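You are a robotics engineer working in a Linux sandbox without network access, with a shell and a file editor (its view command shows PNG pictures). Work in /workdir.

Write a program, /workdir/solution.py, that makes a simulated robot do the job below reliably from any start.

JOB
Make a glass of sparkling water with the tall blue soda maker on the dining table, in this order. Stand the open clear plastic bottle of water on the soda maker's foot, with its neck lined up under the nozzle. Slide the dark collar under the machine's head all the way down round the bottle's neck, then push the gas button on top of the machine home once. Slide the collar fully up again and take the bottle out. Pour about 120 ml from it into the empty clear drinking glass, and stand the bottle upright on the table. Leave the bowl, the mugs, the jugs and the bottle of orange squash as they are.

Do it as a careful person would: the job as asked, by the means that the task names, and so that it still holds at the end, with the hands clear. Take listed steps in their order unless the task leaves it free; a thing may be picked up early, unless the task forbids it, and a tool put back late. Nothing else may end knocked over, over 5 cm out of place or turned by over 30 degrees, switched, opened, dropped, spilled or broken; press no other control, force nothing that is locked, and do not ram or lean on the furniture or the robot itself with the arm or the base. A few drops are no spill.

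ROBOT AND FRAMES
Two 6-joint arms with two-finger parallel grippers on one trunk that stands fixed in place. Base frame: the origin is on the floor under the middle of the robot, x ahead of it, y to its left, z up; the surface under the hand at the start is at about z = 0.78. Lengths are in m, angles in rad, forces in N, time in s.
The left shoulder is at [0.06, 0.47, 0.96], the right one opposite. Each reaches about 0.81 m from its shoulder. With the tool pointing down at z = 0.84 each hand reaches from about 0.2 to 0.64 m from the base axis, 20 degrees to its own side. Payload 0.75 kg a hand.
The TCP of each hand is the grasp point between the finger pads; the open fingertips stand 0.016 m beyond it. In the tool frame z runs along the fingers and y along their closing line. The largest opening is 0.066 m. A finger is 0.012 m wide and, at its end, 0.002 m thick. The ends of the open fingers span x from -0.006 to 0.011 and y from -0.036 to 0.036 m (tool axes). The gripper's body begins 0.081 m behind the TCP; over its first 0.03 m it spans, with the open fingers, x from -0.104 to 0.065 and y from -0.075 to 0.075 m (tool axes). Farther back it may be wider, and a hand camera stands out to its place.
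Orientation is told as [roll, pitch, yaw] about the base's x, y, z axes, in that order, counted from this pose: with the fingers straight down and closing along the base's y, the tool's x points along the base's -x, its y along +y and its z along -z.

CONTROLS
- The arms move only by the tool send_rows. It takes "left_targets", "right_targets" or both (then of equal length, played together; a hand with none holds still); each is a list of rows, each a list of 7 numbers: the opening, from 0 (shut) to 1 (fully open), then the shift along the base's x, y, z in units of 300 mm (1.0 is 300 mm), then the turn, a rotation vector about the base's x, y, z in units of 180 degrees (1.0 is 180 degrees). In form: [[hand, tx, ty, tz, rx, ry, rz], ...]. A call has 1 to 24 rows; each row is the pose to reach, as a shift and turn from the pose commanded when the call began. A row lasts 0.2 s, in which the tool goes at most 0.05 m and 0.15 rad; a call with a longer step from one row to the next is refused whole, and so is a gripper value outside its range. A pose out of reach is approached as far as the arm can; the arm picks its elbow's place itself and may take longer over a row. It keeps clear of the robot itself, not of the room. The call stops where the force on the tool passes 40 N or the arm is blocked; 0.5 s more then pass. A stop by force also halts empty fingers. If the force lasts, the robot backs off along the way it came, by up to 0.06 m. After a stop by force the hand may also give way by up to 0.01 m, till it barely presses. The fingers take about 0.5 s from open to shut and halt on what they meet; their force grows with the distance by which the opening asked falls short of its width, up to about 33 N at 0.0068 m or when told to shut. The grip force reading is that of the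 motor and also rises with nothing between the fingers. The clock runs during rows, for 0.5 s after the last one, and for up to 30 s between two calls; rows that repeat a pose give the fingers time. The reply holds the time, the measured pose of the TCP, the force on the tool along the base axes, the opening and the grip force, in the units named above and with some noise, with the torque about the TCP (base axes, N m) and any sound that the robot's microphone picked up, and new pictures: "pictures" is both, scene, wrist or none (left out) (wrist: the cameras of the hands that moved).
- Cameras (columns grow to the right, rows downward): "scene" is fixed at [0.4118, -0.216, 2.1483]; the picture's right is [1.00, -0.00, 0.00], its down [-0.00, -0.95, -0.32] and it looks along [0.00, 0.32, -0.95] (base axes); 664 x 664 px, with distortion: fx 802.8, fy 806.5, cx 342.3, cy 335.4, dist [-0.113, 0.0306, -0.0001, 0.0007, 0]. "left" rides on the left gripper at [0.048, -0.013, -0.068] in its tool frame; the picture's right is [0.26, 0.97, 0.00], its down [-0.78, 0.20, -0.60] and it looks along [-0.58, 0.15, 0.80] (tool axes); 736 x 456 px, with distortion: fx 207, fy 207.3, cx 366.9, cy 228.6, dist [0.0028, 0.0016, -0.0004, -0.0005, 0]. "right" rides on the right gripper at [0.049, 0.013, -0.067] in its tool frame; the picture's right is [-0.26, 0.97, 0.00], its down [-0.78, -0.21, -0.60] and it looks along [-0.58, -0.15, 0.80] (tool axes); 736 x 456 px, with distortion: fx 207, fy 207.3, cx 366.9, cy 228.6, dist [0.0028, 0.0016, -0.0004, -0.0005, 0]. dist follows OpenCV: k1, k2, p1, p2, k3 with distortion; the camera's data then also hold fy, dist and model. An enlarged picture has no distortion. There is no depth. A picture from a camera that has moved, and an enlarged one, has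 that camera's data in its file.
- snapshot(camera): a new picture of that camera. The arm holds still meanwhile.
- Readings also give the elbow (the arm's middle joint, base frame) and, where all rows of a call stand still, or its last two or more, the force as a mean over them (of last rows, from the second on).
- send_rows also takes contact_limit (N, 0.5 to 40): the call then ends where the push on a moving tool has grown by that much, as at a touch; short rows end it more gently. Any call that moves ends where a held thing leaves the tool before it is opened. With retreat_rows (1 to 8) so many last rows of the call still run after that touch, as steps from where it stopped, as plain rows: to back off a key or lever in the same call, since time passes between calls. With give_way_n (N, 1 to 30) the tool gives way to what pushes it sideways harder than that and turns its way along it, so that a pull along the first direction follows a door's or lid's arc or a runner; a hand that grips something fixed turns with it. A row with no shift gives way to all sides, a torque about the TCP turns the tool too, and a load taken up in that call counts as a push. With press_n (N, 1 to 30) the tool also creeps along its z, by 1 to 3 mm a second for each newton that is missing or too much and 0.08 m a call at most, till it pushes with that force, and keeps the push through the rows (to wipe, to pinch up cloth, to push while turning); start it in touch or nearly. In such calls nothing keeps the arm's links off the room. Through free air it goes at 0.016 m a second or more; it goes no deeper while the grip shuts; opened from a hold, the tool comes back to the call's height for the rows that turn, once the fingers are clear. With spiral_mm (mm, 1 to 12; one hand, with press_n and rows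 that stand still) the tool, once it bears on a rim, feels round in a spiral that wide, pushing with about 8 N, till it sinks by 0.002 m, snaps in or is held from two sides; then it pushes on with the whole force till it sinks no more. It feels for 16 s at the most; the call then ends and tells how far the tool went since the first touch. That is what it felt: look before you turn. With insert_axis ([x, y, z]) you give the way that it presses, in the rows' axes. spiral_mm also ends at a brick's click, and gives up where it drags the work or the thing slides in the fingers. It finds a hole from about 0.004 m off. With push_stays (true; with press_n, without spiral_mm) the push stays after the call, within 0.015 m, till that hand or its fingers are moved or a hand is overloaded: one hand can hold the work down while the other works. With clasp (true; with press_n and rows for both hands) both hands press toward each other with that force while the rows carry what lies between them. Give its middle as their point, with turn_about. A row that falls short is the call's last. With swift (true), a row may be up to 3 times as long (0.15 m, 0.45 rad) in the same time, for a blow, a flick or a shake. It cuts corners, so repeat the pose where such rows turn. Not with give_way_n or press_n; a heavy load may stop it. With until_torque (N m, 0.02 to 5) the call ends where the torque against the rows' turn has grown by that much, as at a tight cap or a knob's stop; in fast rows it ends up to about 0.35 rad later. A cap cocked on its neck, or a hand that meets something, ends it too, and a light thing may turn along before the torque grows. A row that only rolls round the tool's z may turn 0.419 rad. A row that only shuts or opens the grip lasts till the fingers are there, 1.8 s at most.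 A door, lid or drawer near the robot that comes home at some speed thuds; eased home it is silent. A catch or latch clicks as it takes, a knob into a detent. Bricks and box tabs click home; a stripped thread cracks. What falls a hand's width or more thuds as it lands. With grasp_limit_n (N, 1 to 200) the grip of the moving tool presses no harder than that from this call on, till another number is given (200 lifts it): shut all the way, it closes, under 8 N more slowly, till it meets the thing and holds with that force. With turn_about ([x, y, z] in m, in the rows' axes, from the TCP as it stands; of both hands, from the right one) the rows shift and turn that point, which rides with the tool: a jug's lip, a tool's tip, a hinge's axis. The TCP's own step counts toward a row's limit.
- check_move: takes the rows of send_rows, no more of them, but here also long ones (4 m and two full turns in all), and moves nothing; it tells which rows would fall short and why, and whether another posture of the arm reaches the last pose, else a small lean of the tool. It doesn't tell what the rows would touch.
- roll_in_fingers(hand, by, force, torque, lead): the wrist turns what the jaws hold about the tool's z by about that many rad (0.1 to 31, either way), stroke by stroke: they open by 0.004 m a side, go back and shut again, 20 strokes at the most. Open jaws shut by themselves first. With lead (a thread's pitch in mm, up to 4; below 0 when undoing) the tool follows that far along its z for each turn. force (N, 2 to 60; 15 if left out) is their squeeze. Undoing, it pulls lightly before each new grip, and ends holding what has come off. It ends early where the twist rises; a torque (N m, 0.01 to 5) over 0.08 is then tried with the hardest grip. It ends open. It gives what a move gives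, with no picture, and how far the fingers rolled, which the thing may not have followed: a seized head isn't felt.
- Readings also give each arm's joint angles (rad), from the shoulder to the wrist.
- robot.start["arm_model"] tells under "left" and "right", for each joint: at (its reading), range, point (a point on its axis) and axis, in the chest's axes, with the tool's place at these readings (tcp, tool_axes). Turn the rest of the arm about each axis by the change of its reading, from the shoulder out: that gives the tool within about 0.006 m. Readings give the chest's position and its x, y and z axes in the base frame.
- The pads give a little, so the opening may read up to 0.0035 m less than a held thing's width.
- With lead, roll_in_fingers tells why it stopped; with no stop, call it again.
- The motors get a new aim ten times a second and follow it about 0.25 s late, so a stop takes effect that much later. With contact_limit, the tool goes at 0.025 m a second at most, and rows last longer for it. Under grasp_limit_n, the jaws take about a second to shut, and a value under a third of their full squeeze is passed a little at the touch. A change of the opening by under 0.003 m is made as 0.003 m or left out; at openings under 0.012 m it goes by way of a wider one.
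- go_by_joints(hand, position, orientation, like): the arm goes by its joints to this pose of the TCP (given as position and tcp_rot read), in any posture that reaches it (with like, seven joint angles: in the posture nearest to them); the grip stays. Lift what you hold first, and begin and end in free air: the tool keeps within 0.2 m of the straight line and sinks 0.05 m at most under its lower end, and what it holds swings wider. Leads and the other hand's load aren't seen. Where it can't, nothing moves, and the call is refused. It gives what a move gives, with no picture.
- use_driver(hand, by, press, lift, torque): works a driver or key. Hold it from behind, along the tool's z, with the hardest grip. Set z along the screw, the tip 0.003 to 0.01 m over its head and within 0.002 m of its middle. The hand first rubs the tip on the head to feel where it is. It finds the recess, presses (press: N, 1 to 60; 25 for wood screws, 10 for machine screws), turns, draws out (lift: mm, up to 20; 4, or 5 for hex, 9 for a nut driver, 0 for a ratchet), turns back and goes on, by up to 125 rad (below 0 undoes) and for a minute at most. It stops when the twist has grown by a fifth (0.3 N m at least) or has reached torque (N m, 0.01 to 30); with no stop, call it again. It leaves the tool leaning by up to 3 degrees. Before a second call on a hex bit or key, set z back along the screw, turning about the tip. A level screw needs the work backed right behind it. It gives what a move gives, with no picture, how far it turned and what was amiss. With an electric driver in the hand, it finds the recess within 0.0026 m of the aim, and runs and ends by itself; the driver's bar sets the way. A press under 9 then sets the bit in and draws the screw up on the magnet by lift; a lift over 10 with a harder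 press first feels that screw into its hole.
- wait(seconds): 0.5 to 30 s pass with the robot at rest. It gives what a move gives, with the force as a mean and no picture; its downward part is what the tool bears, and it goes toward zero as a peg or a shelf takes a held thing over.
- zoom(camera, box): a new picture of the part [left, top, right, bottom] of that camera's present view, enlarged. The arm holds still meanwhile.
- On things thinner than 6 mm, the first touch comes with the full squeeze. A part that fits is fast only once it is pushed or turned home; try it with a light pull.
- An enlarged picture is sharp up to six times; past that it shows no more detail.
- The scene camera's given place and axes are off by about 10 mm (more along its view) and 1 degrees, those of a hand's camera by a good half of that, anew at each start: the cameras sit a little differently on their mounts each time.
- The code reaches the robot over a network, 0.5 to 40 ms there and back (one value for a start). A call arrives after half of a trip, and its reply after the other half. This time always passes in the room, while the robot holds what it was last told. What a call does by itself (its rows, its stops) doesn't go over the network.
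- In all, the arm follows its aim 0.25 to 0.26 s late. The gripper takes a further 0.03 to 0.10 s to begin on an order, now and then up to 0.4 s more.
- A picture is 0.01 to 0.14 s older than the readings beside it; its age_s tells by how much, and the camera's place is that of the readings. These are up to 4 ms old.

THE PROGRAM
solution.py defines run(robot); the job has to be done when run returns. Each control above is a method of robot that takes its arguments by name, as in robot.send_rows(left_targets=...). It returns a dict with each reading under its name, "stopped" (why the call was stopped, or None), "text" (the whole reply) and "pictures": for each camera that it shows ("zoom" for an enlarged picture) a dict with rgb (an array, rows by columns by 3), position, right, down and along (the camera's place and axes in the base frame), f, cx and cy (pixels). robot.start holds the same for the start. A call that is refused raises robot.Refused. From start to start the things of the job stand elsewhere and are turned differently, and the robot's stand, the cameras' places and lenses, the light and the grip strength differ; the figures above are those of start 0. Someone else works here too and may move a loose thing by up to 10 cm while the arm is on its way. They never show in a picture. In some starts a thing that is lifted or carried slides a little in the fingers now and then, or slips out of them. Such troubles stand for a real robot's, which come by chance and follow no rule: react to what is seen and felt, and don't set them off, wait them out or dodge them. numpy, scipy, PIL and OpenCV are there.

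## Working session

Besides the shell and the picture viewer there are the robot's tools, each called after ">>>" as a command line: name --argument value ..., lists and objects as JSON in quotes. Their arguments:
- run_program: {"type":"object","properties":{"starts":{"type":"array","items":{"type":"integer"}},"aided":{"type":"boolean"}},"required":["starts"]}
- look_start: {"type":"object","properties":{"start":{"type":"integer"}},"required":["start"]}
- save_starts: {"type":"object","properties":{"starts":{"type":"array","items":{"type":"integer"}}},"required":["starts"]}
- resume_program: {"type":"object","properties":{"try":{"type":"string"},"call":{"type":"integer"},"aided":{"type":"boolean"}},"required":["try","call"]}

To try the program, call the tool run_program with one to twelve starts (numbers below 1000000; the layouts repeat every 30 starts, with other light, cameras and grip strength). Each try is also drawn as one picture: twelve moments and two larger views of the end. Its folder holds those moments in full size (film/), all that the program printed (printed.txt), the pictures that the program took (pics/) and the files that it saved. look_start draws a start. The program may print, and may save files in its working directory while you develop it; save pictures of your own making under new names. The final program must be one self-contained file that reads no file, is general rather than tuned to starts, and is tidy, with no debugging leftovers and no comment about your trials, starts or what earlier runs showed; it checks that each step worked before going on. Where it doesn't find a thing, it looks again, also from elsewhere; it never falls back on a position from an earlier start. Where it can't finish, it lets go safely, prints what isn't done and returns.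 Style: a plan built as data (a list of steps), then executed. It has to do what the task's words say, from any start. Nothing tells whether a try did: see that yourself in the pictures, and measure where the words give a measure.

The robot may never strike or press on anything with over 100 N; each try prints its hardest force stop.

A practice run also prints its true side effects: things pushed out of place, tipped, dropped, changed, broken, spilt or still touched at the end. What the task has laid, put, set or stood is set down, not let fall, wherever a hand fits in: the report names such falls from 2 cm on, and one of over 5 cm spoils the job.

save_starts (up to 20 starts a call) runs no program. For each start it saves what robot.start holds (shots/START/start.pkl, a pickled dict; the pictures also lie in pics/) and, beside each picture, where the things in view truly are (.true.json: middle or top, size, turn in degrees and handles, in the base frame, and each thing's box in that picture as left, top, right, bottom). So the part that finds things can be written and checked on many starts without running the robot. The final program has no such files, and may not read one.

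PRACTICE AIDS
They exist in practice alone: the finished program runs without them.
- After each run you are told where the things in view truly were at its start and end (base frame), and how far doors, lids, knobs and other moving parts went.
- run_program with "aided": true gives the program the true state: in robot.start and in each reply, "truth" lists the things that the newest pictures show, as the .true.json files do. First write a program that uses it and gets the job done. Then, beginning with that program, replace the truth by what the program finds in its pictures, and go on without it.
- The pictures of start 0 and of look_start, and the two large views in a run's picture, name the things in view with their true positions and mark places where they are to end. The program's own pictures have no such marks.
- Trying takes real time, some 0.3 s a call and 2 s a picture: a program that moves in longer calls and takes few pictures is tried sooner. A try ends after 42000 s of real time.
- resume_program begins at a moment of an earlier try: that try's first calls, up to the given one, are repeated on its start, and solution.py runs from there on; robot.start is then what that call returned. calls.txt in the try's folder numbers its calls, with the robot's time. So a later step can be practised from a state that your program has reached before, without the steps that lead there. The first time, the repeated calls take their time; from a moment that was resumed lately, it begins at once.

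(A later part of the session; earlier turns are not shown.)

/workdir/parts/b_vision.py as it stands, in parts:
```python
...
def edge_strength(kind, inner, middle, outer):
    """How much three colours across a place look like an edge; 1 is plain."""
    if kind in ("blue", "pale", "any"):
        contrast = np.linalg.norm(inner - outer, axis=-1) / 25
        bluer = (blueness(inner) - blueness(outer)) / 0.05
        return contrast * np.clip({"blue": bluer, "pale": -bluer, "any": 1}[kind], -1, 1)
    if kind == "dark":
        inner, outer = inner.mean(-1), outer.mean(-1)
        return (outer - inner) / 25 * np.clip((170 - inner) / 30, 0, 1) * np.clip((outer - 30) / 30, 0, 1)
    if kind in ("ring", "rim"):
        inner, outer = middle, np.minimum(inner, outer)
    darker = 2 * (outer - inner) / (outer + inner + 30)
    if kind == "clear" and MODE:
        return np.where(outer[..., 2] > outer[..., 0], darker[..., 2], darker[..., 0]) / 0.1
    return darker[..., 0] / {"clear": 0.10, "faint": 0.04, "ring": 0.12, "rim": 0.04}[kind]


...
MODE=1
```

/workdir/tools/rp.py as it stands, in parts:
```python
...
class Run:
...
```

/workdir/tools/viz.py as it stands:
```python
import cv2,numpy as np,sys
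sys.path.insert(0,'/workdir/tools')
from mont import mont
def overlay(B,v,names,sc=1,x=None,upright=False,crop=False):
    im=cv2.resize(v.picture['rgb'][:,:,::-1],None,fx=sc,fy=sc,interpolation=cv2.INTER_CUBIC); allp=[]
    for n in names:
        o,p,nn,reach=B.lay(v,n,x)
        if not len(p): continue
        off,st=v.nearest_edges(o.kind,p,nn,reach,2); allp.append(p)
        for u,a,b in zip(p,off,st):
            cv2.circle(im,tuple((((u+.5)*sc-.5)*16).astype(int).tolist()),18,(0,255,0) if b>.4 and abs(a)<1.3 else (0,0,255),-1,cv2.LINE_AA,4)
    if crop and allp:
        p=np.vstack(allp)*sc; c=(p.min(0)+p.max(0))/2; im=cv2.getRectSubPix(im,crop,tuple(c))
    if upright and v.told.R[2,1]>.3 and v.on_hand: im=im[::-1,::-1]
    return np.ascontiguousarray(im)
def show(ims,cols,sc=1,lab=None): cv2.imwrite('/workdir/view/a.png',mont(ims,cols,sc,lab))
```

```bash
cd /workdir; cat parts/c_arm.py parts/dev_log.py
```

```text
# ---------------------------------------------------------------- the arm

class Halted(Failed):
    """A move ended before its goal."""


class Arm:
    """Moves the left hand to true poses, allowing for friction and for the readings' errors.

    A joint trails its aim by one lag when it turns up and by another when it
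    turns down. Both are learnt on the way, and taken up before each move.
    """

    SAG = np.array([0, 0.021, 0.013, 0, 0.015, 0])  # per m of lever, under the bottle

    def __init__(self, robot, links, belief):
        self.robot, self.links, self.belief = robot, links, belief
        self.grip, self.reading = 1.0, None
        self.note(robot.start)
        tool = self.reading.tool
        plumb = turn(np.cross(tool.R[:, 2], -UP)) @ tool.R
        self.aim = links.solve(Pose(tool.p, plumb), self.reading.joints)[0]
        self.lag_up = np.array([0.003, -0.002, 0.001, 0.003, 0.003, 0.003])
        self.lag_down = np.array([-0.003, -0.02, -0.012, -0.003, -0.003, -0.003])

    def note(self, reply):
        tool, joints = tool_reading(reply), self.links.joints(reply)
        if self.reading is not None:
            moved = np.abs(joints - self.reading.joints).max()
            self.belief.loosen("joints", min(0.001 + 0.03 * moved, 0.015))
        rest = self.links.forward(joints)[0].inverse() @ tool
        self.reply, self.reading = reply, Reading(tool, joints, rest, reply["left_opening"])

    @property
    def pose(self):
        return self.belief.pose("hand", self.reading)

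    @property
    def joints(self):
        return self.reading.joints + self.belief.x[self.belief.slot["joints"]]

    def solve(self, goal, q, in_plane):
        q, miss = self.links.solve(goal @ self.reading.rest.inverse(), q, in_plane)
        if miss > 0.003:
            raise Failed("a place is out of reach")
        return q

    def play(self, aims, **options):
        """Sends one row for each set of joint angles."""
        for first in range(0, len(aims), 20):
            batch, origin = aims[first:first + 20], self.links.forward(self.aim)[0]
            twists = [origin.twist_to(self.links.forward(q)[0]) for q in batch]
            rows = [[self.grip, *map(float, np.r_[t[:3] / 0.3, t[3:] / np.pi])] for t in twists]
            self.note(self.robot.send_rows(left_targets=rows, **options))
            self.aim = batch[-1]
            if self.reply["stopped"] or "out of reach" in self.reply["text"]:
                self.aim = self.reading.joints
                raise Halted(self.reply["stopped"] or "a place is out of reach")

    def travel(self, path, pace, touching=False, **options):
        """Follows a path of true joint angles at up to pace per row, easing in and out."""
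        before = self.reading.joints
        path = np.array(path) + (before - self.joints)
        lag, aims = self.aim - before, [self.aim]
        spare = 0.08 * (self.lag_up - self.lag_down)
        for here, there in zip(path, path[1:]):
            lag = np.where(there - here > 0.0007, np.maximum(lag, self.lag_up - spare), lag)
            lag = np.where(there - here < -0.0007, np.minimum(lag, self.lag_down + spare), lag)
            aims += [here + lag, there + lag]
        self.play(self.paced(np.array(aims), pace), **options)
        if not touching:
            lag, moved, last = self.aim - self.reading.joints, self.reading.joints - before, path[-1] - path[-2]
            self.lag_up = np.where((moved > 0.004) & (last > 0), lag, self.lag_up)
            self.lag_down = np.where((moved < -0.004) & (last < 0), lag, self.lag_down)

    def paced(self, path, pace):
        poses = [self.links.forward(q)[0] for q in path]
        twists = np.array([a.twist_to(b) for a, b in zip(poses, poses[1:])])
        cost = np.maximum(np.linalg.norm(twists[:, :3], axis=1), np.linalg.norm(twists[:, 3:], axis=1) / 3.3)
        cost = np.r_[0, np.cumsum(cost + 1e-9)]
        steps = np.arange(int(cost[-1] / pace) + 2)
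        speeds = np.minimum(1, 0.5 * (1 + np.minimum(steps, steps[::-1])))
        marks = np.cumsum(speeds) / speeds.sum() * cost[-1]
        return np.column_stack([np.interp(marks, cost, joint) for joint in path.T])

    def bear(self, load):
        """Allows for taking the bottle up (1) or for being rid of it (-1)."""
        sag = load * self.SAG * self.links.forward(self.reading.joints)[1][2]
        self.lag_up, self.lag_down = self.lag_up + sag, self.lag_down + sag
        self.belief.loosen("joints", 0.01)

    def swing(self, q, pace=0.035):
        self.travel(np.linspace(self.joints, q, 30), pace)

    def move(self, goal, pace=0.025, in_plane=True, **options):
        """Goes straight to a pose."""
        start, path = self.pose, [self.joints]
        twist = start.twist_to(goal)
        count = 1 + int(max(np.linalg.norm(twist[:3]) / 0.02, np.linalg.norm(twist[3:]) / 0.08))
        for part in np.arange(1, count + 1) / count:
            path.append(self.solve(start.nudged(part * twist), path[-1], in_plane))
        self.travel(path, pace, **options)

    def settle(self, goal, within=0.001, in_plane=True, tries=5):
        """Takes out what sag and friction leave of the way to a pose."""
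        for _ in range(tries):
            miss = self.pose.twist_to(self.links.forward(self.solve(goal, self.joints, in_plane))[0] @ self.reading.rest)
            if np.linalg.norm(miss[:3]) < within and np.linalg.norm(miss[3:]) < 8 * within:
                break
            self.move(goal, 0.015, in_plane)

    def glide(self, goal, stride=0.025, in_plane=True):
        """Goes straight to a pose in short strides, each of which corrects the last."""
        start = self.pose
        twist = start.twist_to(goal)
        count = 1 + int(np.linalg.norm(twist[:3]) / stride)
        for part in np.arange(1, count + 1) / count:
            self.move(start.nudged(part * twist), 0.015, in_plane)

    def set_grip(self, grip, **options):
        self.grip = grip
        self.play([self.aim] * 4, **options)

    def wait(self, seconds):
        self.note(self.robot.wait(seconds=seconds))

    def level(self, point, pitch=0.0, roll=0.0):
        """The hand at a point, with the fingers pointing away from the shoulder."""
        return Pose(np.array(point, float), attitude(self.links.heading_to(point), pitch, roll))

    def short_of(self, pose, distance):
        return pose.shifted(-distance * direction(heading_of(pose.R[:, 2])))


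# ---- DEV
import pickle, copy, time
LOG = []
TRUTH = {}
STD = ('left_', 'right_', 'chest', 'clock', 'left joints', 'right joints')
class Spy:
    def __init__(s, robot):
        s._r = robot; s.start = robot.start; s.Refused = robot.Refused; s.n = 0; s.t = 0; s._truth(robot.start)
    def _truth(s, r):
        for t in r.get('truth', []) or []: TRUTH[t['name']] = dict(t, n=s.n)
    def __getattr__(s, k):
        f = getattr(s._r, k)
        def g(**kw):
            r = f(**kw); s.n += 1; s._truth(r); s.t = r.get('clock', s.t)
            if k in ('send_rows', 'wait', 'go_by_joints'):
                extra = [l for l in r['text'].split('\n') if l.strip() and not l.startswith(STD)]
                if extra or r['stopped']: print('   #', s.n, r['stopped'], extra)
                LOG.append(dict(k=k, n=s.n, kw=kw, r={a: b for a, b in r.items() if a not in ('pictures', 'text')}))
            return r
        return g
def packed(view):
    p = dict(view.picture); p['rgb'] = cv2.imencode('.png', np.ascontiguousarray(p['rgb']))[1]
    return p, view.reading and (tuple(view.reading.tool), view.reading.joints, tuple(view.reading.rest), view.reading.opening)
def state(b): return dict(x=b.x.copy(), P=b.P.copy(), home={k: tuple(v) for k, v in b.home.items()}, parent=dict(b.parent))
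def keep(job, view, tag):
    LOG.append(dict(k='view', n=job.robot.n, NECK=NECK, tag=tag, view=packed(view), state=state(job.belief), truth=copy.deepcopy(TRUTH)))
def mm(v): return np.round(np.asarray(v) * 1000, 1).tolist()
def dg(v): return np.round(np.degrees(v), 1).tolist()
def report(job, tag, goal=None):
    a = job.arm; r = a.reply; m = job.belief.pose('machine')
    o = f"{job.robot.n} t{job.robot.t:.0f} {tag}: hand {mm(m.inverse().place(a.pose.p))}"
    if goal is not None:
        t = goal.twist_to(a.pose); o += f" miss {mm(t[:3])} {dg(t[3:])}"
    print(o, 'lag', dg(a.aim - a.reading.joints), 'F', np.round(r.get('left_mean force', r['left_ft_force'])).tolist(), 'op', r['left_opening'], r['left_grasp_force'])
def versus(job):
    b = job.belief; m = b.pose('machine'); o = '     '
    seat = TRUTH.get("soda maker's seat")
    if seat:
        org = np.array(seat['top']) - [0, 0, .015]
        for n, tn, off in (('bottle', 'soda bottle', .114 - NECK), ('glass', 'juice glass', .0475)):
            if n in b.home and tn in TRUTH:
                p = m.inverse() @ b.pose(n, job.arm.reading); t = TRUTH[tn]
                o += f" {n} true {mm(t['centre'] - org)} tilt {t['tilt']}{'' if t['n'] == job.robot.n else ' (old)'} err {mm(p.place([0, 0, off]) - (t['centre'] - org))} est tilt {dg(np.arccos(p.R[2, 2]))};"
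        c = TRUTH.get('soda maker collar'); o += f" collar {c and c['now']} est {-b.pose('collar').p[2] + TABLE:.4f}; m {mm(m.p - org)[:2]} {dg(heading_of(m.R[:, 0]))}"
    print(o, 'dq', dg(b.x[b.slot['joints']]))
def save(robot):
    pickle.dump(dict(log=LOG, start={k: v for k, v in robot.start.items() if k != 'pictures'}), open('log.pkl', 'wb'))
    print('\n' * 1500)
```

```bash
cd /workdir; cat parts/test1.py; cat tools/rp.py tools/raw.py tools/last.py
```

```text
class Job:
    def __init__(self, robot):
        self.robot = robot
        self.links = Linkage(robot.start); self.belief = Belief(self.links); self.arm = Arm(robot, self.links, self.belief)
    def hand_view(self):
        return View(self.robot.snapshot(camera='left')['pictures']['left'], self.arm.reading)
    def look(self, *names):
        if self.belief.parent.get('bottle') == 'hand': self.belief.loosen('bottle', [.001, .0003, .001, 0, .015, .015])
        v = self.hand_view(); keep(self, v, names)
        sh = {n: round(float(self.belief.observe(v, n, .3)), 2) for n in names}
        print('   look', self.robot.n, sh, ('held', mm(self.belief.x[self.belief.slot['bottle']][:3]), dg(self.belief.x[self.belief.slot['bottle']][4:])) if self.belief.parent.get('bottle') == 'hand' else ''); versus(self); return v
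    def shots(self, scene=False):
        if scene: self.robot.snapshot(camera='scene')

def body(job):
    robot, B, A = job.robot, job.belief, job.arm
    v = View(robot.start['pictures']['left'], A.reading); keep(job, v, ('fingers',)); print('fingers', B.observe(v, 'fingers', .3))
    v = View(robot.start['pictures']['scene']); keep(job, v, ('scene',))
    B.stand('machine', B.sweep(v, 'machine', (.42, -.3), (.8, .6), step=.01, blur=3)[0][1], .03); B.observe(v, 'machine', .3)
    m = B.pose('machine')
    B.stand('bottle', B.sweep(v, 'bottle', (.3, -.3), (m.p[0] + .02, .5), NECK)[0][1], .005); B.observe(v, 'bottle', .3)
    B.stand('glass', B.sweep(v, 'glass', (.3, .2), (m.p[0] - .02, .6))[0][1], .005); B.observe(v, 'glass', .3)
    versus(job)
    M = lambda *p: B.pose('machine').place(p)
    sh = job.links.shoulder
    def polar(h, r, z): return A.level(np.r_[(sh + r * direction(h))[:2], z])
    seed = lambda h: np.array([-h, -.3, 2.5, 0, -.7, 0])
    hm = job.links.heading_to(m.p)
    g = polar(hm, .36, 1.12); A.swing(A.solve(g, seed(hm), True)); report(job, 'up', g); job.look('machine')
    neck = lambda: A.level(B.pose('bottle').p)
    hb = job.links.heading_to(neck().p)
    A.swing(A.solve(polar(hb, .34, 1.12), seed(hb), True)); job.look('machine')
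    g = A.short_of(neck(), .16); A.move(g); A.settle(g, .003); report(job, 'off', g); B.loosen('bottle', [.003, .003, 0, 0, 0, 0]); job.look('machine', 'bottle')
    g = A.short_of(neck(), .07); A.move(g); report(job, 'near0', g); A.settle(g); report(job, 'near', g); job.look('machine', 'bottle')
    g = neck(); A.glide(g); report(job, 'at0', g); A.settle(g); report(job, 'at', g); job.look('machine', 'bottle')
    A.set_grip(0); report(job, 'shut', g); job.look('machine', 'bottle')
    B.put('bottle', A.pose.inverse() @ B.pose('bottle'), [.002, .002, .002, 1e-3, .02, .02], 'hand')
    A.bear(1); g = g.shifted(.035 * UP); A.move(g, .012); report(job, 'lift0', g); job.look('machine', 'bottle'); A.settle(g, .003); report(job, 'lift', g); job.look('machine', 'bottle')
    def carry(p):
        "hand pose that puts the bottle upright with its neck at p"
        held = A.pose.inverse() @ B.pose('bottle', A.reading)
        h = A.level(p); up = h.R @ held.R[:, 2]; R = turn(np.cross(up, UP)) @ h.R
        return Pose(p - R @ held.p, R)
    gate = lambda dist, z: carry(M(*(-dist * direction(deg(10)) + (NECK + z) * UP)))
    g = gate(.14, .035); A.move(g, .015); report(job, 'gate0', g); A.settle(g, .003); job.look('machine', 'bottle')
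    g = gate(.06, .03); A.glide(g); A.settle(g, .002); report(job, 'gate1', g); job.look('machine', 'bottle')
    g = gate(.045, .021); A.settle(g); report(job, 'gate2', g); job.look('machine', 'bottle')
    g = gate(0, .021); A.glide(g, .016); report(job, 'in0', g); A.settle(g); report(job, 'in', g); job.look('machine', 'bottle')
    g = gate(0, .017); A.move(g, .005); report(job, 'down', g); A.bear(-1)
    g = gate(0, .014); A.move(g, .005, touching=True); report(job, 'down', g)
    job.look('machine', 'bottle'); job.shots(True)
    A.set_grip(1); report(job, 'open', g); B.loosen('joints', .015)
    B.put('bottle', Pose((NECK + .015) * UP, np.eye(3)), [.004, .004, 3e-4, 1e-3, 1e-3, 1e-3], 'machine'); job.look('machine', 'bottle')
    g = A.short_of(A.level(M(0, 0, NECK + .015)), .06); A.glide(g); report(job, 'out', g); job.look('machine', 'bottle')
    g = A.short_of(g, .10); A.move(g); job.look('machine', 'bottle')
    tab = lambda s=0: A.level(M(-.062, 0, .3415 - s), 0, deg(90))
    g = A.short_of(tab(), .10); A.move(g); A.settle(g, .003); report(job, 'tab off', g); job.look('machine', 'collar')
    A.set_grip(.55)
    g = A.short_of(tab(), .04); A.move(g); A.settle(g); report(job, 'tab near', g); job.look('machine', 'collar')
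    g = tab(); A.glide(g, .015); A.settle(g); report(job, 'tab', g); job.look('machine', 'collar')
    A.set_grip(0); report(job, 'tab shut', g); job.look()
    def slide(a, b):
        for s in np.linspace(a, b, 6)[1:]:
            g = tab(s); A.move(g, .01, touching=True); report(job, 'slide', g)
        job.look()
    slide(0, .097); job.shots(True)
    A.set_grip(.55); report(job, 'tab open')
    g = A.short_of(tab(.095), .09); A.move(g); B.put('collar', Pose(-.095 * UP, np.eye(3)), [1e-4, 1e-4, .01, 1e-4, 1e-4, 1e-4], 'machine'); job.look('machine', 'collar', 'bottle')
    btn = lambda up: A.level(M(*BUTTON) + up * UP, deg(27))
    g = A.level(M(-.17, .08, .40)); A.move(g); job.look('machine'); A.set_grip(0)
    g = A.short_of(btn(.04), .14); A.swing(A.solve(g, A.joints, True)); A.settle(g, .003); report(job, 'btn off', g); job.look('machine')
    tip = lambda up: Pose(btn(up).p - btn(up).R @ [.0075, 0, .016], btn(up).R)
    g = tip(.025); A.move(g); A.settle(g, .002); report(job, 'btn over', g); job.look('machine')
    for up in (.015, .007, .001, -.004, -.006, -.007, -.008, -.008):
        g = tip(up); A.move(g, .006, touching=up < .005); report(job, 'press', g); done = 'click' in A.reply['text']; job.look(); print(TRUTH.get('soda maker gas button')['now'])
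        if done: break
    A.wait(1); job.look()
    job.shots(True)
    g = tip(.04); A.move(g); report(job, 'btn up', g); job.look()
    g = A.short_of(btn(.04), .14); A.move(g); job.look('machine')
    A.set_grip(.55)
    g = A.level(M(-.19, .08, .30)); A.swing(A.solve(g, np.r_[A.joints[:4], -.5, A.joints[5]], True)); job.look('machine')
    A.move(A.short_of(tab(.095), .1)); job.look('machine')
    g = A.short_of(tab(.095), .04); A.move(g); A.settle(g); job.look('machine', 'collar')
    g = tab(.095); A.glide(g, .015); A.settle(g); report(job, 'tab', g); A.set_grip(0); report(job, 'tab shut', g)
    slide(.095, -.001)
    A.set_grip(.55); g = A.short_of(tab(0), .10); A.move(g); B.put('collar', Pose(0 * UP, np.eye(3)), [1e-4, 1e-4, .01, 1e-4, 1e-4, 1e-4], 'machine'); job.look('machine', 'collar', 'bottle')
    g = A.short_of(neck(), .16); A.move(g); A.set_grip(1); job.look('machine', 'bottle')
    g = A.short_of(neck(), .07); A.move(g); A.settle(g); job.look('machine', 'bottle')
    g = neck(); A.glide(g); A.settle(g); report(job, 'at', g); job.look('machine', 'bottle')
    A.set_grip(0); report(job, 'shut', g)
    B.put('bottle', A.pose.inverse() @ B.pose('bottle'), [.002, .002, .002, 1e-3, .02, .02], 'hand')
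    A.bear(1); g = gate(0, .02); A.move(g, .005); report(job, 'lift', g); A.settle(g, .002); job.look('machine', 'bottle')
    g = gate(.05, .021); A.glide(g, .016); g = gate(.14, .035); A.glide(g); report(job, 'gate', g); job.look('machine', 'bottle')
    G = B.pose('glass').p; hd = job.links.heading_to(G)
    def pour(t):
        fwd = direction(hd); left = direction(hd + np.pi / 2); G = B.pose('glass').p
        held = A.pose.inverse() @ B.pose('bottle', A.reading)
        R = attitude(hd); R = turn(np.cross(R @ held.R[:, 2], UP)) @ R; R = turn(-t * fwd) @ R
        lip = G - left * (.008 + .095 * max(0, 1 - t / deg(60))) + UP * max(.13, .228 * np.cos(t) + .023 * np.sin(t) + .03)
        p = lip - turn(-t * fwd) @ (.016 * left + (.228 - NECK) * UP)
        return Pose(p - R @ held.p, R)
    g = pour(0); A.move(g, .015, False); report(job, 'pour0', g); job.look('machine', 'bottle')
    for t in (20, 40, 55, 65):
        g = pour(deg(t)); A.move(g, .015, False); report(job, f'tilt{t}', g); job.look('machine', 'bottle', 'glass')
    for t in (70, 74, 77, 79, 81, 82, 83, 84, 85, 86, 87):
        g = pour(deg(t)); A.move(g, .008, False); report(job, f'tilt{t}', g); job.look(); A.wait(2); job.look('bottle', 'glass'); print(TRUTH['juice glass'])
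    job.shots(True)
    for t in (70, 55, 40, 20, 0):
        g = pour(deg(t)); A.move(g, .02, False); report(job, f'tilt{t}', g); job.look('machine', 'bottle')

def run(robot):
    robot = Spy(robot)
    try: body(Job(robot))
    except Exception:
        import traceback; print(traceback.format_exc())
    save(robot)
"offline access to a run's logged views"
import sys,json,pickle,time,glob
sys.path.insert(0,'/workdir/tools')
exec(open('/workdir/parts/a_geom.py').read()+open('/workdir/parts/b_vision.py').read())
from viz import *
np.set_printoptions(linewidth=200,suppress=True)
def mm(v): return np.round(np.asarray(v)*1000,1).tolist()
def dg(v): return np.round(np.degrees(v),1).tolist()
class Run:
    def __init__(s,name):
        s.dir=glob.glob(f'/workdir/runs/{name}*')[0]; L=pickle.load(open(s.dir+'/log.pkl','rb')); s.log=L['log']; s.start=L['start']; s.K=Linkage(s.start)
        s.views=[l for l in s.log if l['k']=='view']
    def get(s,l):
        if isinstance(l,int): l=[v for v in s.views if v['n']==l][0]
        p,rd=l['view']; p=dict(p); p['rgb']=cv2.imdecode(p['rgb'],1)
        on=l.get('on_hand',rd is not None); rd=rd or s.views[0]['view'][1]; v=View(p,Reading(Pose(*rd[0]),rd[1],Pose(*rd[2]),rd[3]),on)
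        B=Belief(s.K); st=l['state']; B.x=st['x'].copy(); B.P=st['P'].copy(); B.home={k:Pose(*a) for k,a in st['home'].items()}; B.parent=dict(st['parent'])
        return v,B,l
def picture(f):
    p=json.load(open(f.replace('.png','.json'))); p['rgb']=cv2.imread(f)[:,:,::-1].copy(); return p
def start_of(s):
    r=pickle.load(open(f'/workdir/shots/{s}/start.pkl','rb')); T={t['name']:t for t in json.load(open(f'/workdir/shots/{s}/pics/000_scene.true.json'))['things']}
    K=Linkage(r); tool=tool_reading(r); q=K.joints(r); rd=Reading(tool,q,K.forward(q)[0].inverse()@tool,r['left_opening']); return r,T,K,rd
if __name__=='__main__':
    R=Run(sys.argv[1]); ims=[];lab=[]; sc=float(sys.argv[3])
    for n in sys.argv[4:]:
        v,B,l=R.get(int(n)); names=[t for t in l['tag'] if t in B.home]
        sh=[round(float(B.observe(v,t,.3)),2) for t in names]
        ims.append(overlay(B,v,names,sc,upright=True)); lab.append(f'{n} {sh}')
    show(ims,int(sys.argv[2]),1,lab)
import sys
from rp import *
R=Run(sys.argv[1]); ims=[];lab=[]; sc=float(sys.argv[3])
for n in sys.argv[4:]:
    v,B,l=R.get(int(n)); ims.append(overlay(B,v,[],sc,upright=True)); lab.append(n)
show(ims,int(sys.argv[2]),1,lab)
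import cv2,glob,sys
sys.path.insert(0,'/workdir/tools')
from mont import mont
d=glob.glob(f'/workdir/runs/{sys.argv[1]}*')[0]; cam=sys.argv[2]; cols=int(sys.argv[3]); sc=float(sys.argv[4])
f=sorted(glob.glob(f'{d}/pics/*{cam}.png')); f=eval('f['+sys.argv[5]+']')
flip=len(sys.argv)>6
cv2.imwrite('/workdir/view/a.png',mont([(cv2.imread(x)[::-1,::-1].copy() if flip else cv2.imread(x)) for x in f],cols,sc,[x.split('/')[-1] for x in f]))
```

```bash
cd /workdir; python3 - <<'E'
import re
s=open('parts/b_vision.py').read()
s=s.replace('''    if kind == "clear" and MODE:
        return np.where(outer[..., 2] > outer[..., 0], darker[..., 2], darker[..., 0]) / 0.1
''','').replace('\nMODE=1\n','').replace('\nMODE=1','')
s=s.replace('''    darker = 2 * (outer - inner) / (outer + inner + 30)
    return darker[..., 0] / {''','''    darker = 2 * (outer - inner) / (outer + inner + 30)
    return darker[..., 0] / {''')
open('parts/b_vision.py','w').write(s)
E
tail -5 parts/b_vision.py; cat tools/viz.py tools/mont.py tools/t_zoom.py; ls runs/009_start0; head -c 1500 runs/009_start0/calls.txt; cat solution.py | tail -30
```

```text
            if len(reach) >= 0.3 * len(whole.kind):
                pixels = view.project(relative.place(outline.points)[:, None] + shifts @ camera.R.T)
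                support = view.support(outline.kind, pixels, normals, reach, blur)
                found.append((support.max(), pose.shifted(shifts[support.argmax()])))
        return sorted(found, key=lambda entry: -entry[0])
import cv2,numpy as np,sys
sys.path.insert(0,'/workdir/tools')
from mont import mont
def overlay(B,v,names,sc=1,x=None,upright=False,crop=False):
    im=cv2.resize(v.picture['rgb'][:,:,::-1],None,fx=sc,fy=sc,interpolation=cv2.INTER_CUBIC); allp=[]
    for n in names:
        o,p,nn,reach=B.lay(v,n,x)
        if not len(p): continue
        off,st=v.nearest_edges(o.kind,p,nn,reach,2); allp.append(p)
        for u,a,b in zip(p,off,st):
            cv2.circle(im,tuple((((u+.5)*sc-.5)*16).astype(int).tolist()),18,(0,255,0) if b>.4 and abs(a)<1.3 else (0,0,255),-1,cv2.LINE_AA,4)
    if crop and allp:
        p=np.vstack(allp)*sc; c=(p.min(0)+p.max(0))/2; im=cv2.getRectSubPix(im,crop,tuple(c))
    if upright and v.told.R[2,1]>.3 and v.on_hand: im=im[::-1,::-1]
    return np.ascontiguousarray(im)
def show(ims,cols,sc=1,lab=None): cv2.imwrite('/workdir/view/a.png',mont(ims,cols,sc,lab))
import sys,cv2,numpy as np
def mont(ims,cols,scale=1.0,labels=None):
    ims=[cv2.resize(i,None,fx=scale,fy=scale,interpolation=cv2.INTER_AREA if scale<1 else cv2.INTER_CUBIC) for i in ims]
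    h=max(i.shape[0] for i in ims); w=max(i.shape[1] for i in ims)
    rows=(len(ims)+cols-1)//cols
    o=np.zeros((rows*h,cols*w,3),np.uint8)
    for k,i in enumerate(ims):
        r,c=divmod(k,cols); o[r*h:r*h+i.shape[0],c*w:c*w+i.shape[1]]=i
        if labels: 
            cv2.putText(o,str(labels[k]),(c*w+4,r*h+16),0,0.55,(0,0,0),3);cv2.putText(o,str(labels[k]),(c*w+4,r*h+16),0,0.55,(0,255,255),1)
    return o
if __name__=='__main__':
    out,cols,scale=sys.argv[1],int(sys.argv[2]),float(sys.argv[3])
    fs=sys.argv[4:]
    cv2.imwrite(out,mont([cv2.imread(f) for f in fs],cols,scale,[f[-28:] for f in fs]))
from rp import *
ims=[]
for s in range(1,13):
    r,T,K,rd=start_of(s); B=Belief(K); t0=time.time()
    v=View(r['pictures']['scene'],rd,False); Z=[View(picture(f),rd,False) for f in sorted(glob.glob(f'/workdir/runs/015_start{s}/pics/*zoom.png'))]
    c=B.sweep(v,'machine',(.42,-.3),(.8,.6),step=.01,blur=3); B.stand('machine',c[0][1],.03); P=B.P.copy(); sh=B.observe(v,'machine',.3); B.P=P; sz=B.observe(Z[0],'machine',.3)
    m=B.pose('machine'); e=m.p-T["soda maker's seat"]['top']; o=f'{s} mach {sh:.2f} {sz:.2f} {mm(e[:2])} yaw {dg(heading_of(m.R[:,0]))}'
    ims.append(overlay(B,Z[0],['machine'],1)[::2,::2][:300,:300].copy())
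    for n,tn,h,z in(('bottle','soda bottle',NECK,Z[1]),('glass','juice glass',0,Z[2])):
        tr=np.array(T[tn]['centre'])[:2]
        c=B.sweep(v,n,tr-.03,tr+.03,h); B.stand(n,c[0][1],.005); sh=B.observe(v,n,.3); sz=B.observe(z,n,.3)
        o+=f' | {n} {c[0][0]:.2f} sh {sh:.2f} {sz:.2f} err {mm((B.pose("machine").inverse()@B.pose(n)).p[:2]-(tr-T["soda maker\'s seat"]["top"][:2]))}'
        ims.append(overlay(B,z,[n],1.5,crop=(300,300)))
        keep=B.home[n],B.x.copy(),B.P.copy(); fal=[]
        for k in range(6):
            B.stand(n,keep[0].shifted(direction(k+.3)*(.02+.02*k)),.005); fal.append(B.observe(z,n,9))
        B.home[n],B.x,B.P=keep; o+=f' false {max(fal):.2f}'
    print(o,round(time.time()-t0,1),flush=True)
show(ims,6)
calls.txt
film
film.png
log.pkl
pics
printed.txt
solution.py
1 5.0 s send_rows
2 5.1 s snapshot
3 7.4 s send_rows
4 7.4 s snapshot
5 9.9 s send_rows
6 10.8 s send_rows
7 10.9 s snapshot
8 12.6 s send_rows
9 12.7 s snapshot
10 14.2 s send_rows
11 15.3 s send_rows
12 16.5 s send_rows
13 17.4 s send_rows
14 18.3 s send_rows
15 19.3 s send_rows
16 20.2 s send_rows
17 21.2 s send_rows
18 21.2 s snapshot
19 23.0 s send_rows
20 23.0 s snapshot
21 25.2 s send_rows
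22 25.2 s snapshot
23 26.6 s send_rows
24 26.6 s snapshot
25 30.4 s send_rows
26 31.6 s send_rows
27 32.5 s send_rows
28 32.5 s snapshot
29 34.2 s send_rows
30 35.4 s send_rows
31 36.5 s send_rows
32 37.6 s send_rows
33 37.7 s snapshot
34 39.1 s send_rows
35 40.0 s send_rows
36 41.0 s send_rows
37 41.9 s send_rows
38 42.9 s send_rows
39 42.9 s snapshot
40 44.5 s send_rows
41 45.6 s send_rows
42 46.6 s send_rows
43 47.6 s send_rows
44 48.6 s send_rows
45 49.6 s send_rows
46 50.7 s send_rows
47 51.6 s send_rows
48 51.6 s snapshot
49 54.1 s send_rows
50 55.2 s send_rows
51 55.2 s snapshot
52 55.6 s snapshot
53 57.2 s send_rows
54 57.2 s snapshot
55 58.9 s send_rows
56 60.0 s send_rows
57 61.1 s send_rows
58 61.2 s snapshot
59 63.1 s send_rows
60 63.1 s snapshot
61 68.0 s send_rows
62 68.8 s send_rows
63 69.7 s send_rows
64 69.8 s snapshot
65 71.6 s send_rows
66 73.0 s send_rows
67 73.9 s send_rows
68 73.9 s snapshot
69 75.3 s send_rows
70 76.2 s send_rows
71 77.2 s send_rows
72 77.2 s snapshot
73 79.0 s send_rows
74 79.1 s snapshot
75 80.4 s send_rows
76 82.0 s send_rows
77 83.3 s send_import numpy as np
def run(robot):
    T={t['name']:t for t in robot.start['truth']}
    p=robot.start['pictures']['scene']; R=np.array([p['right'],p['down'],p['along']])
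    for c in (np.add(T["soda maker's seat"]['top'],[.035,0,.23]),T['soda bottle']['centre'],T['juice glass']['centre']):
        c=R@(np.array(c)-p['position']); u=np.array([p['cx'],p['cy']])+p['f']*c[:2]/c[2]
        u=np.clip(u,110,554)
        robot.zoom(camera='scene',box=[int(u[0]-110),int(u[1]-110),int(u[0]+110),int(u[1]+110)])
```

View /workdir/start0/pics/000_scene.png

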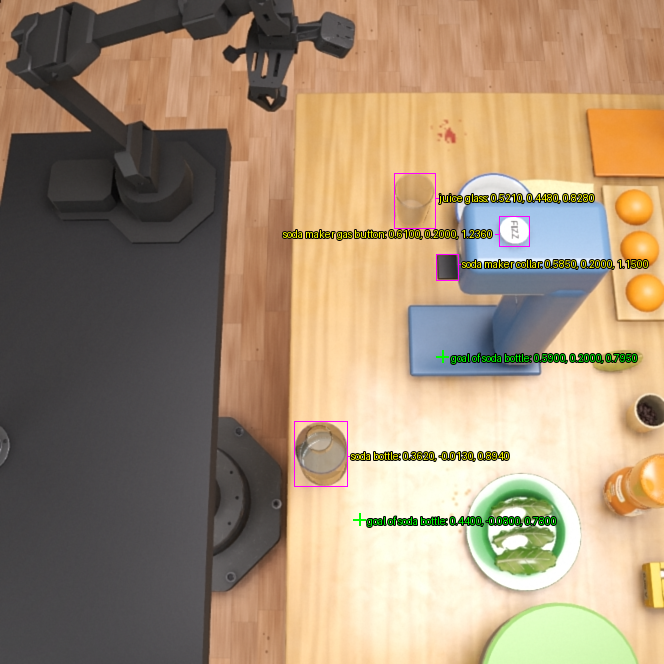

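```bash
cd /workdir/tools; grep -v '^$' ../runs/009_start0/printed.txt | tail -120 | cut -c1-230 | grep -E "tilt|pour" | grep -v "true" | head -40; python3 raw.py 009 3 0.8 173 175 177 179 181 185 205 213 221 225 227 229 2>&1 | tail -3; python3 - <<'E'
from rp import *
R=Run('009'); print([v['n'] for v in R.views if v['n']>165])
E
```

```text
171 t187 pour0: hand [-72.7, 132.0, 252.6] miss [-2.2, 2.2, 4.4] [-0.3, -0.3, 0.7] lag [-0.4, 0.1, -1.2, -0.6, -1.0, 0.4] F [-13.0, 6.0, -0.0] op 0.0342 33.1
173 t190 tilt20: hand [-68.9, 160.1, 248.3] miss [-0.3, 1.2, -0.3] [1.1, 0.1, 0.3] lag [-0.4, -2.0, 0.1, -0.8, -0.6, 1.7] F [14.0, -8.0, -13.0] op 0.0342 32.9
175 t193 tilt40: hand [-68.8, 189.5, 226.8] miss [-0.8, -0.8, 4.8] [1.0, -0.6, -0.4] lag [-0.3, -0.1, 0.0, -0.3, -1.0, 2.7] F [2.0, -1.0, 3.0] op 0.0342 32.7
177 t195 tilt55: hand [-67.7, 214.0, 186.5] miss [-0.7, -0.8, -0.4] [0.2, 0.2, -0.0] lag [-0.5, 0.0, -0.2, -0.5, -1.2, 2.9] F [4.0, -3.0, 4.0] op 0.0342 32.6
179 t197 tilt65: hand [-65.9, 224.6, 157.2] miss [-0.2, -0.8, 0.1] [-0.2, -0.1, 0.2] lag [-0.7, 0.0, -0.2, -1.0, -1.1, 2.8] F [6.0, -2.0, 4.0] op 0.0342 33.4
181 t199 tilt70: hand [-65.2, 227.9, 141.0] miss [0.3, 1.8, -0.1] [0.0, 0.2, -0.2] lag [-0.3, 0.1, -1.0, -0.4, -1.3, 2.7] F [-10.0, 1.0, 4.0] op 0.0342 33.1
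{'name': 'juice glass', 'centre': [0.521, 0.448, 0.828], 'size': [0.07, 0.068, 0.095], 'yaw': 114.0, 'tilt': 0, 'foot_top_z': [0.78, 0.875], 'n': 184}
185 t204 tilt74: hand [-66.1, 223.3, 142.6] miss [-0.3, -3.8, 0.6] [0.1, -0.1, -0.4] lag [-0.3, -1.8, -0.3, -0.3, -1.3, 2.7] F [11.0, -1.0, -18.0] op 0.0342 32.5
{'name': 'juice glass', 'centre': [0.521, 0.448, 0.828], 'size': [0.07, 0.068, 0.095], 'yaw': 114.0, 'tilt': 0, 'foot_top_z': [0.78, 0.875], 'n': 188}
189 t208 tilt77: hand [-66.0, 226.8, 141.6] miss [-0.4, -0.9, -1.0] [0.1, 0.1, -0.0] lag [-0.5, -1.8, -0.3, -0.7, -0.8, 3.0] F [9.0, -1.0, -21.0] op 0.0342 32.9
{'name': 'juice glass', 'centre': [0.521, 0.448, 0.828], 'size': [0.07, 0.068, 0.095], 'yaw': 114.0, 'tilt': 0, 'foot_top_z': [0.78, 0.875], 'n': 192}
193 t212 tilt79: hand [-66.1, 227.8, 142.2] miss [-0.4, -0.7, -0.9] [0.1, 0.2, -0.0] lag [-0.7, -1.7, -1.1, -0.8, -1.0, 3.1] F [-4.0, -0.0, -18.0] op 0.0342 33.2
{'name': 'juice glass', 'centre': [0.521, 0.448, 0.828], 'size': [0.07, 0.068, 0.095], 'yaw': 114.0, 'tilt': 0, 'foot_top_z': [0.78, 0.875], 'n': 196}
197 t216 tilt81: hand [-65.0, 228.4, 142.7] miss [0.7, -0.8, -0.7] [0.2, 0.1, -0.3] lag [-0.5, -1.8, -0.2, -0.6, -0.9, 2.9] F [10.0, -2.0, -20.0] op 0.0342 33.1
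{'name': 'juice glass', 'centre': [0.521, 0.448, 0.828], 'size': [0.07, 0.068, 0.095], 'yaw': 114.0, 'tilt': 0, 'foot_top_z': [0.78, 0.875], 'n': 200}
201 t220 tilt82: hand [-65.5, 229.3, 142.3] miss [-0.1, 0.1, -1.2] [-0.1, 0.3, -0.1] lag [-0.5, -1.8, -0.2, -0.4, -1.3, 2.7] F [6.0, -3.0, -19.0] op 0.0342 32.5
{'name': 'juice glass', 'centre': [0.521, 0.448, 0.828], 'size': [0.07, 0.068, 0.095], 'yaw': 114.0, 'tilt': 0, 'foot_top_z': [0.78, 0.875], 'n': 204}
205 t224 tilt83: hand [-65.2, 231.0, 143.5] miss [0.0, 1.0, -0.3] [0.2, 0.2, 0.1] lag [-0.4, -1.6, -0.9, -0.4, -1.4, 2.9] F [-6.0, -0.0, -14.0] op 0.0342 33.0
{'name': 'juice glass', 'centre': [0.521, 0.448, 0.828], 'size': [0.07, 0.068, 0.095], 'yaw': 114.0, 'tilt': 0, 'foot_top_z': [0.78, 0.875], 'n': 208}
209 t228 tilt84: hand [-64.8, 229.9, 146.4] miss [0.5, 0.7, 2.4] [-0.2, -0.5, 0.2] lag [-0.2, 0.1, -0.3, -0.3, -1.1, 2.8] F [5.0, 1.0, 1.0] op 0.0342 33.4
{'name': 'juice glass', 'centre': [0.521, 0.448, 0.828], 'size': [0.07, 0.068, 0.095], 'yaw': 114.0, 'tilt': 0, 'foot_top_z': [0.78, 0.875], 'n': 212}
213 t232 tilt85: hand [-65.4, 230.8, 144.1] miss [-0.1, 1.1, -0.3] [0.3, -0.0, 0.2] lag [-0.4, 0.1, -0.9, -0.6, -1.0, 3.1] F [-8.0, 1.0, -2.0] op 0.0342 32.6
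{'name': 'juice glass', 'centre': [0.521, 0.448, 0.828], 'size': [0.07, 0.068, 0.095], 'yaw': 114.0, 'tilt': 0, 'foot_top_z': [0.78, 0.875], 'n': 216}
217 t236 tilt86: hand [-65.0, 229.4, 143.5] miss [0.0, -0.8, -1.0] [-0.2, 0.1, 0.1] lag [-0.7, -1.7, -0.3, -1.0, -1.1, 2.9] F [8.0, -2.0, -20.0] op 0.0342 33.3
{'name': 'juice glass', 'centre': [0.521, 0.448, 0.828], 'size': [0.07, 0.068, 0.095], 'yaw': 114.0, 'tilt': 0, 'foot_top_z': [0.78, 0.875], 'n': 220}
221 t240 tilt87: hand [-66.4, 229.8, 141.5] miss [-1.3, -0.4, -3.0] [-0.1, 0.7, -0.2] lag [-0.2, -1.7, -1.1, -0.1, -1.5, 2.5] F [-3.0, 2.0, -15.0] op 0.0342 33.6
{'name': 'juice glass', 'centre': [0.521, 0.448, 0.828], 'size': [0.07, 0.068, 0.095], 'yaw': 114.0, 'tilt': 0, 'foot_top_z': [0.78, 0.875], 'n': 224}
226 t245 tilt70: hand [-65.1, 227.7, 143.3] miss [0.0, 1.3, 2.4] [1.0, -0.6, 0.4] lag [-0.2, 0.0, -1.0, -0.4, -0.9, 1.7] F [-9.0, 2.0, 6.0] op 0.0342 32.2
228 t247 tilt55: hand [-64.6, 215.9, 183.9] miss [0.8, -0.5, -2.6] [0.2, -0.1, -0.1] lag [-0.1, -2.2, -0.8, -0.4, -0.2, 1.8] F [0.0, -0.0, -16.0] op 0.0342 32.6
230 t249 tilt40: hand [-66.3, 190.0, 221.6] miss [-0.1, -1.0, -0.0] [-0.5, 0.2, 0.1] lag [-0.3, -2.2, -0.9, -0.6, -0.5, 1.5] F [-1.0, 2.0, -18.0] op 0.0342 32.7
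232 t252 tilt20: hand [-68.5, 161.3, 247.8] miss [-0.9, 1.7, -0.2] [-0.4, -0.1, -0.1] lag [-0.1, -2.1, -1.2, -0.3, -0.2, 0.9] F [-2.0, 1.0, -17.0] op 0.0342 32.5
234 t254 tilt0: hand [-68.8, 130.9, 249.6] miss [0.4, 0.5, 1.6] [-0.8, -0.2, 0.0] lag [0.1, -0.0, -1.2, -0.2, -1.0, 0.0] F [-11.0, 7.0, 1.0] op 0.0342 32.2
    if isinstance(l,int): l=[v for v in s.views if v['n']==l][0]
                            ~~~~~~~~~~~~~~~~~~~~~~~~~~~~~~~~~^^^
IndexError: list index out of range
[170, 172, 174, 176, 178, 180, 182, 184, 186, 188, 190, 192, 194, 196, 198, 200, 202, 204, 206, 208, 210, 212, 214, 216, 218, 220, 222, 224, 227, 229, 231, 233, 235]
```

```bash
cd /workdir/tools; python3 raw.py 009 2 1.0 176 182 216 224 227 229 231 233
```

```text
(no output)
```

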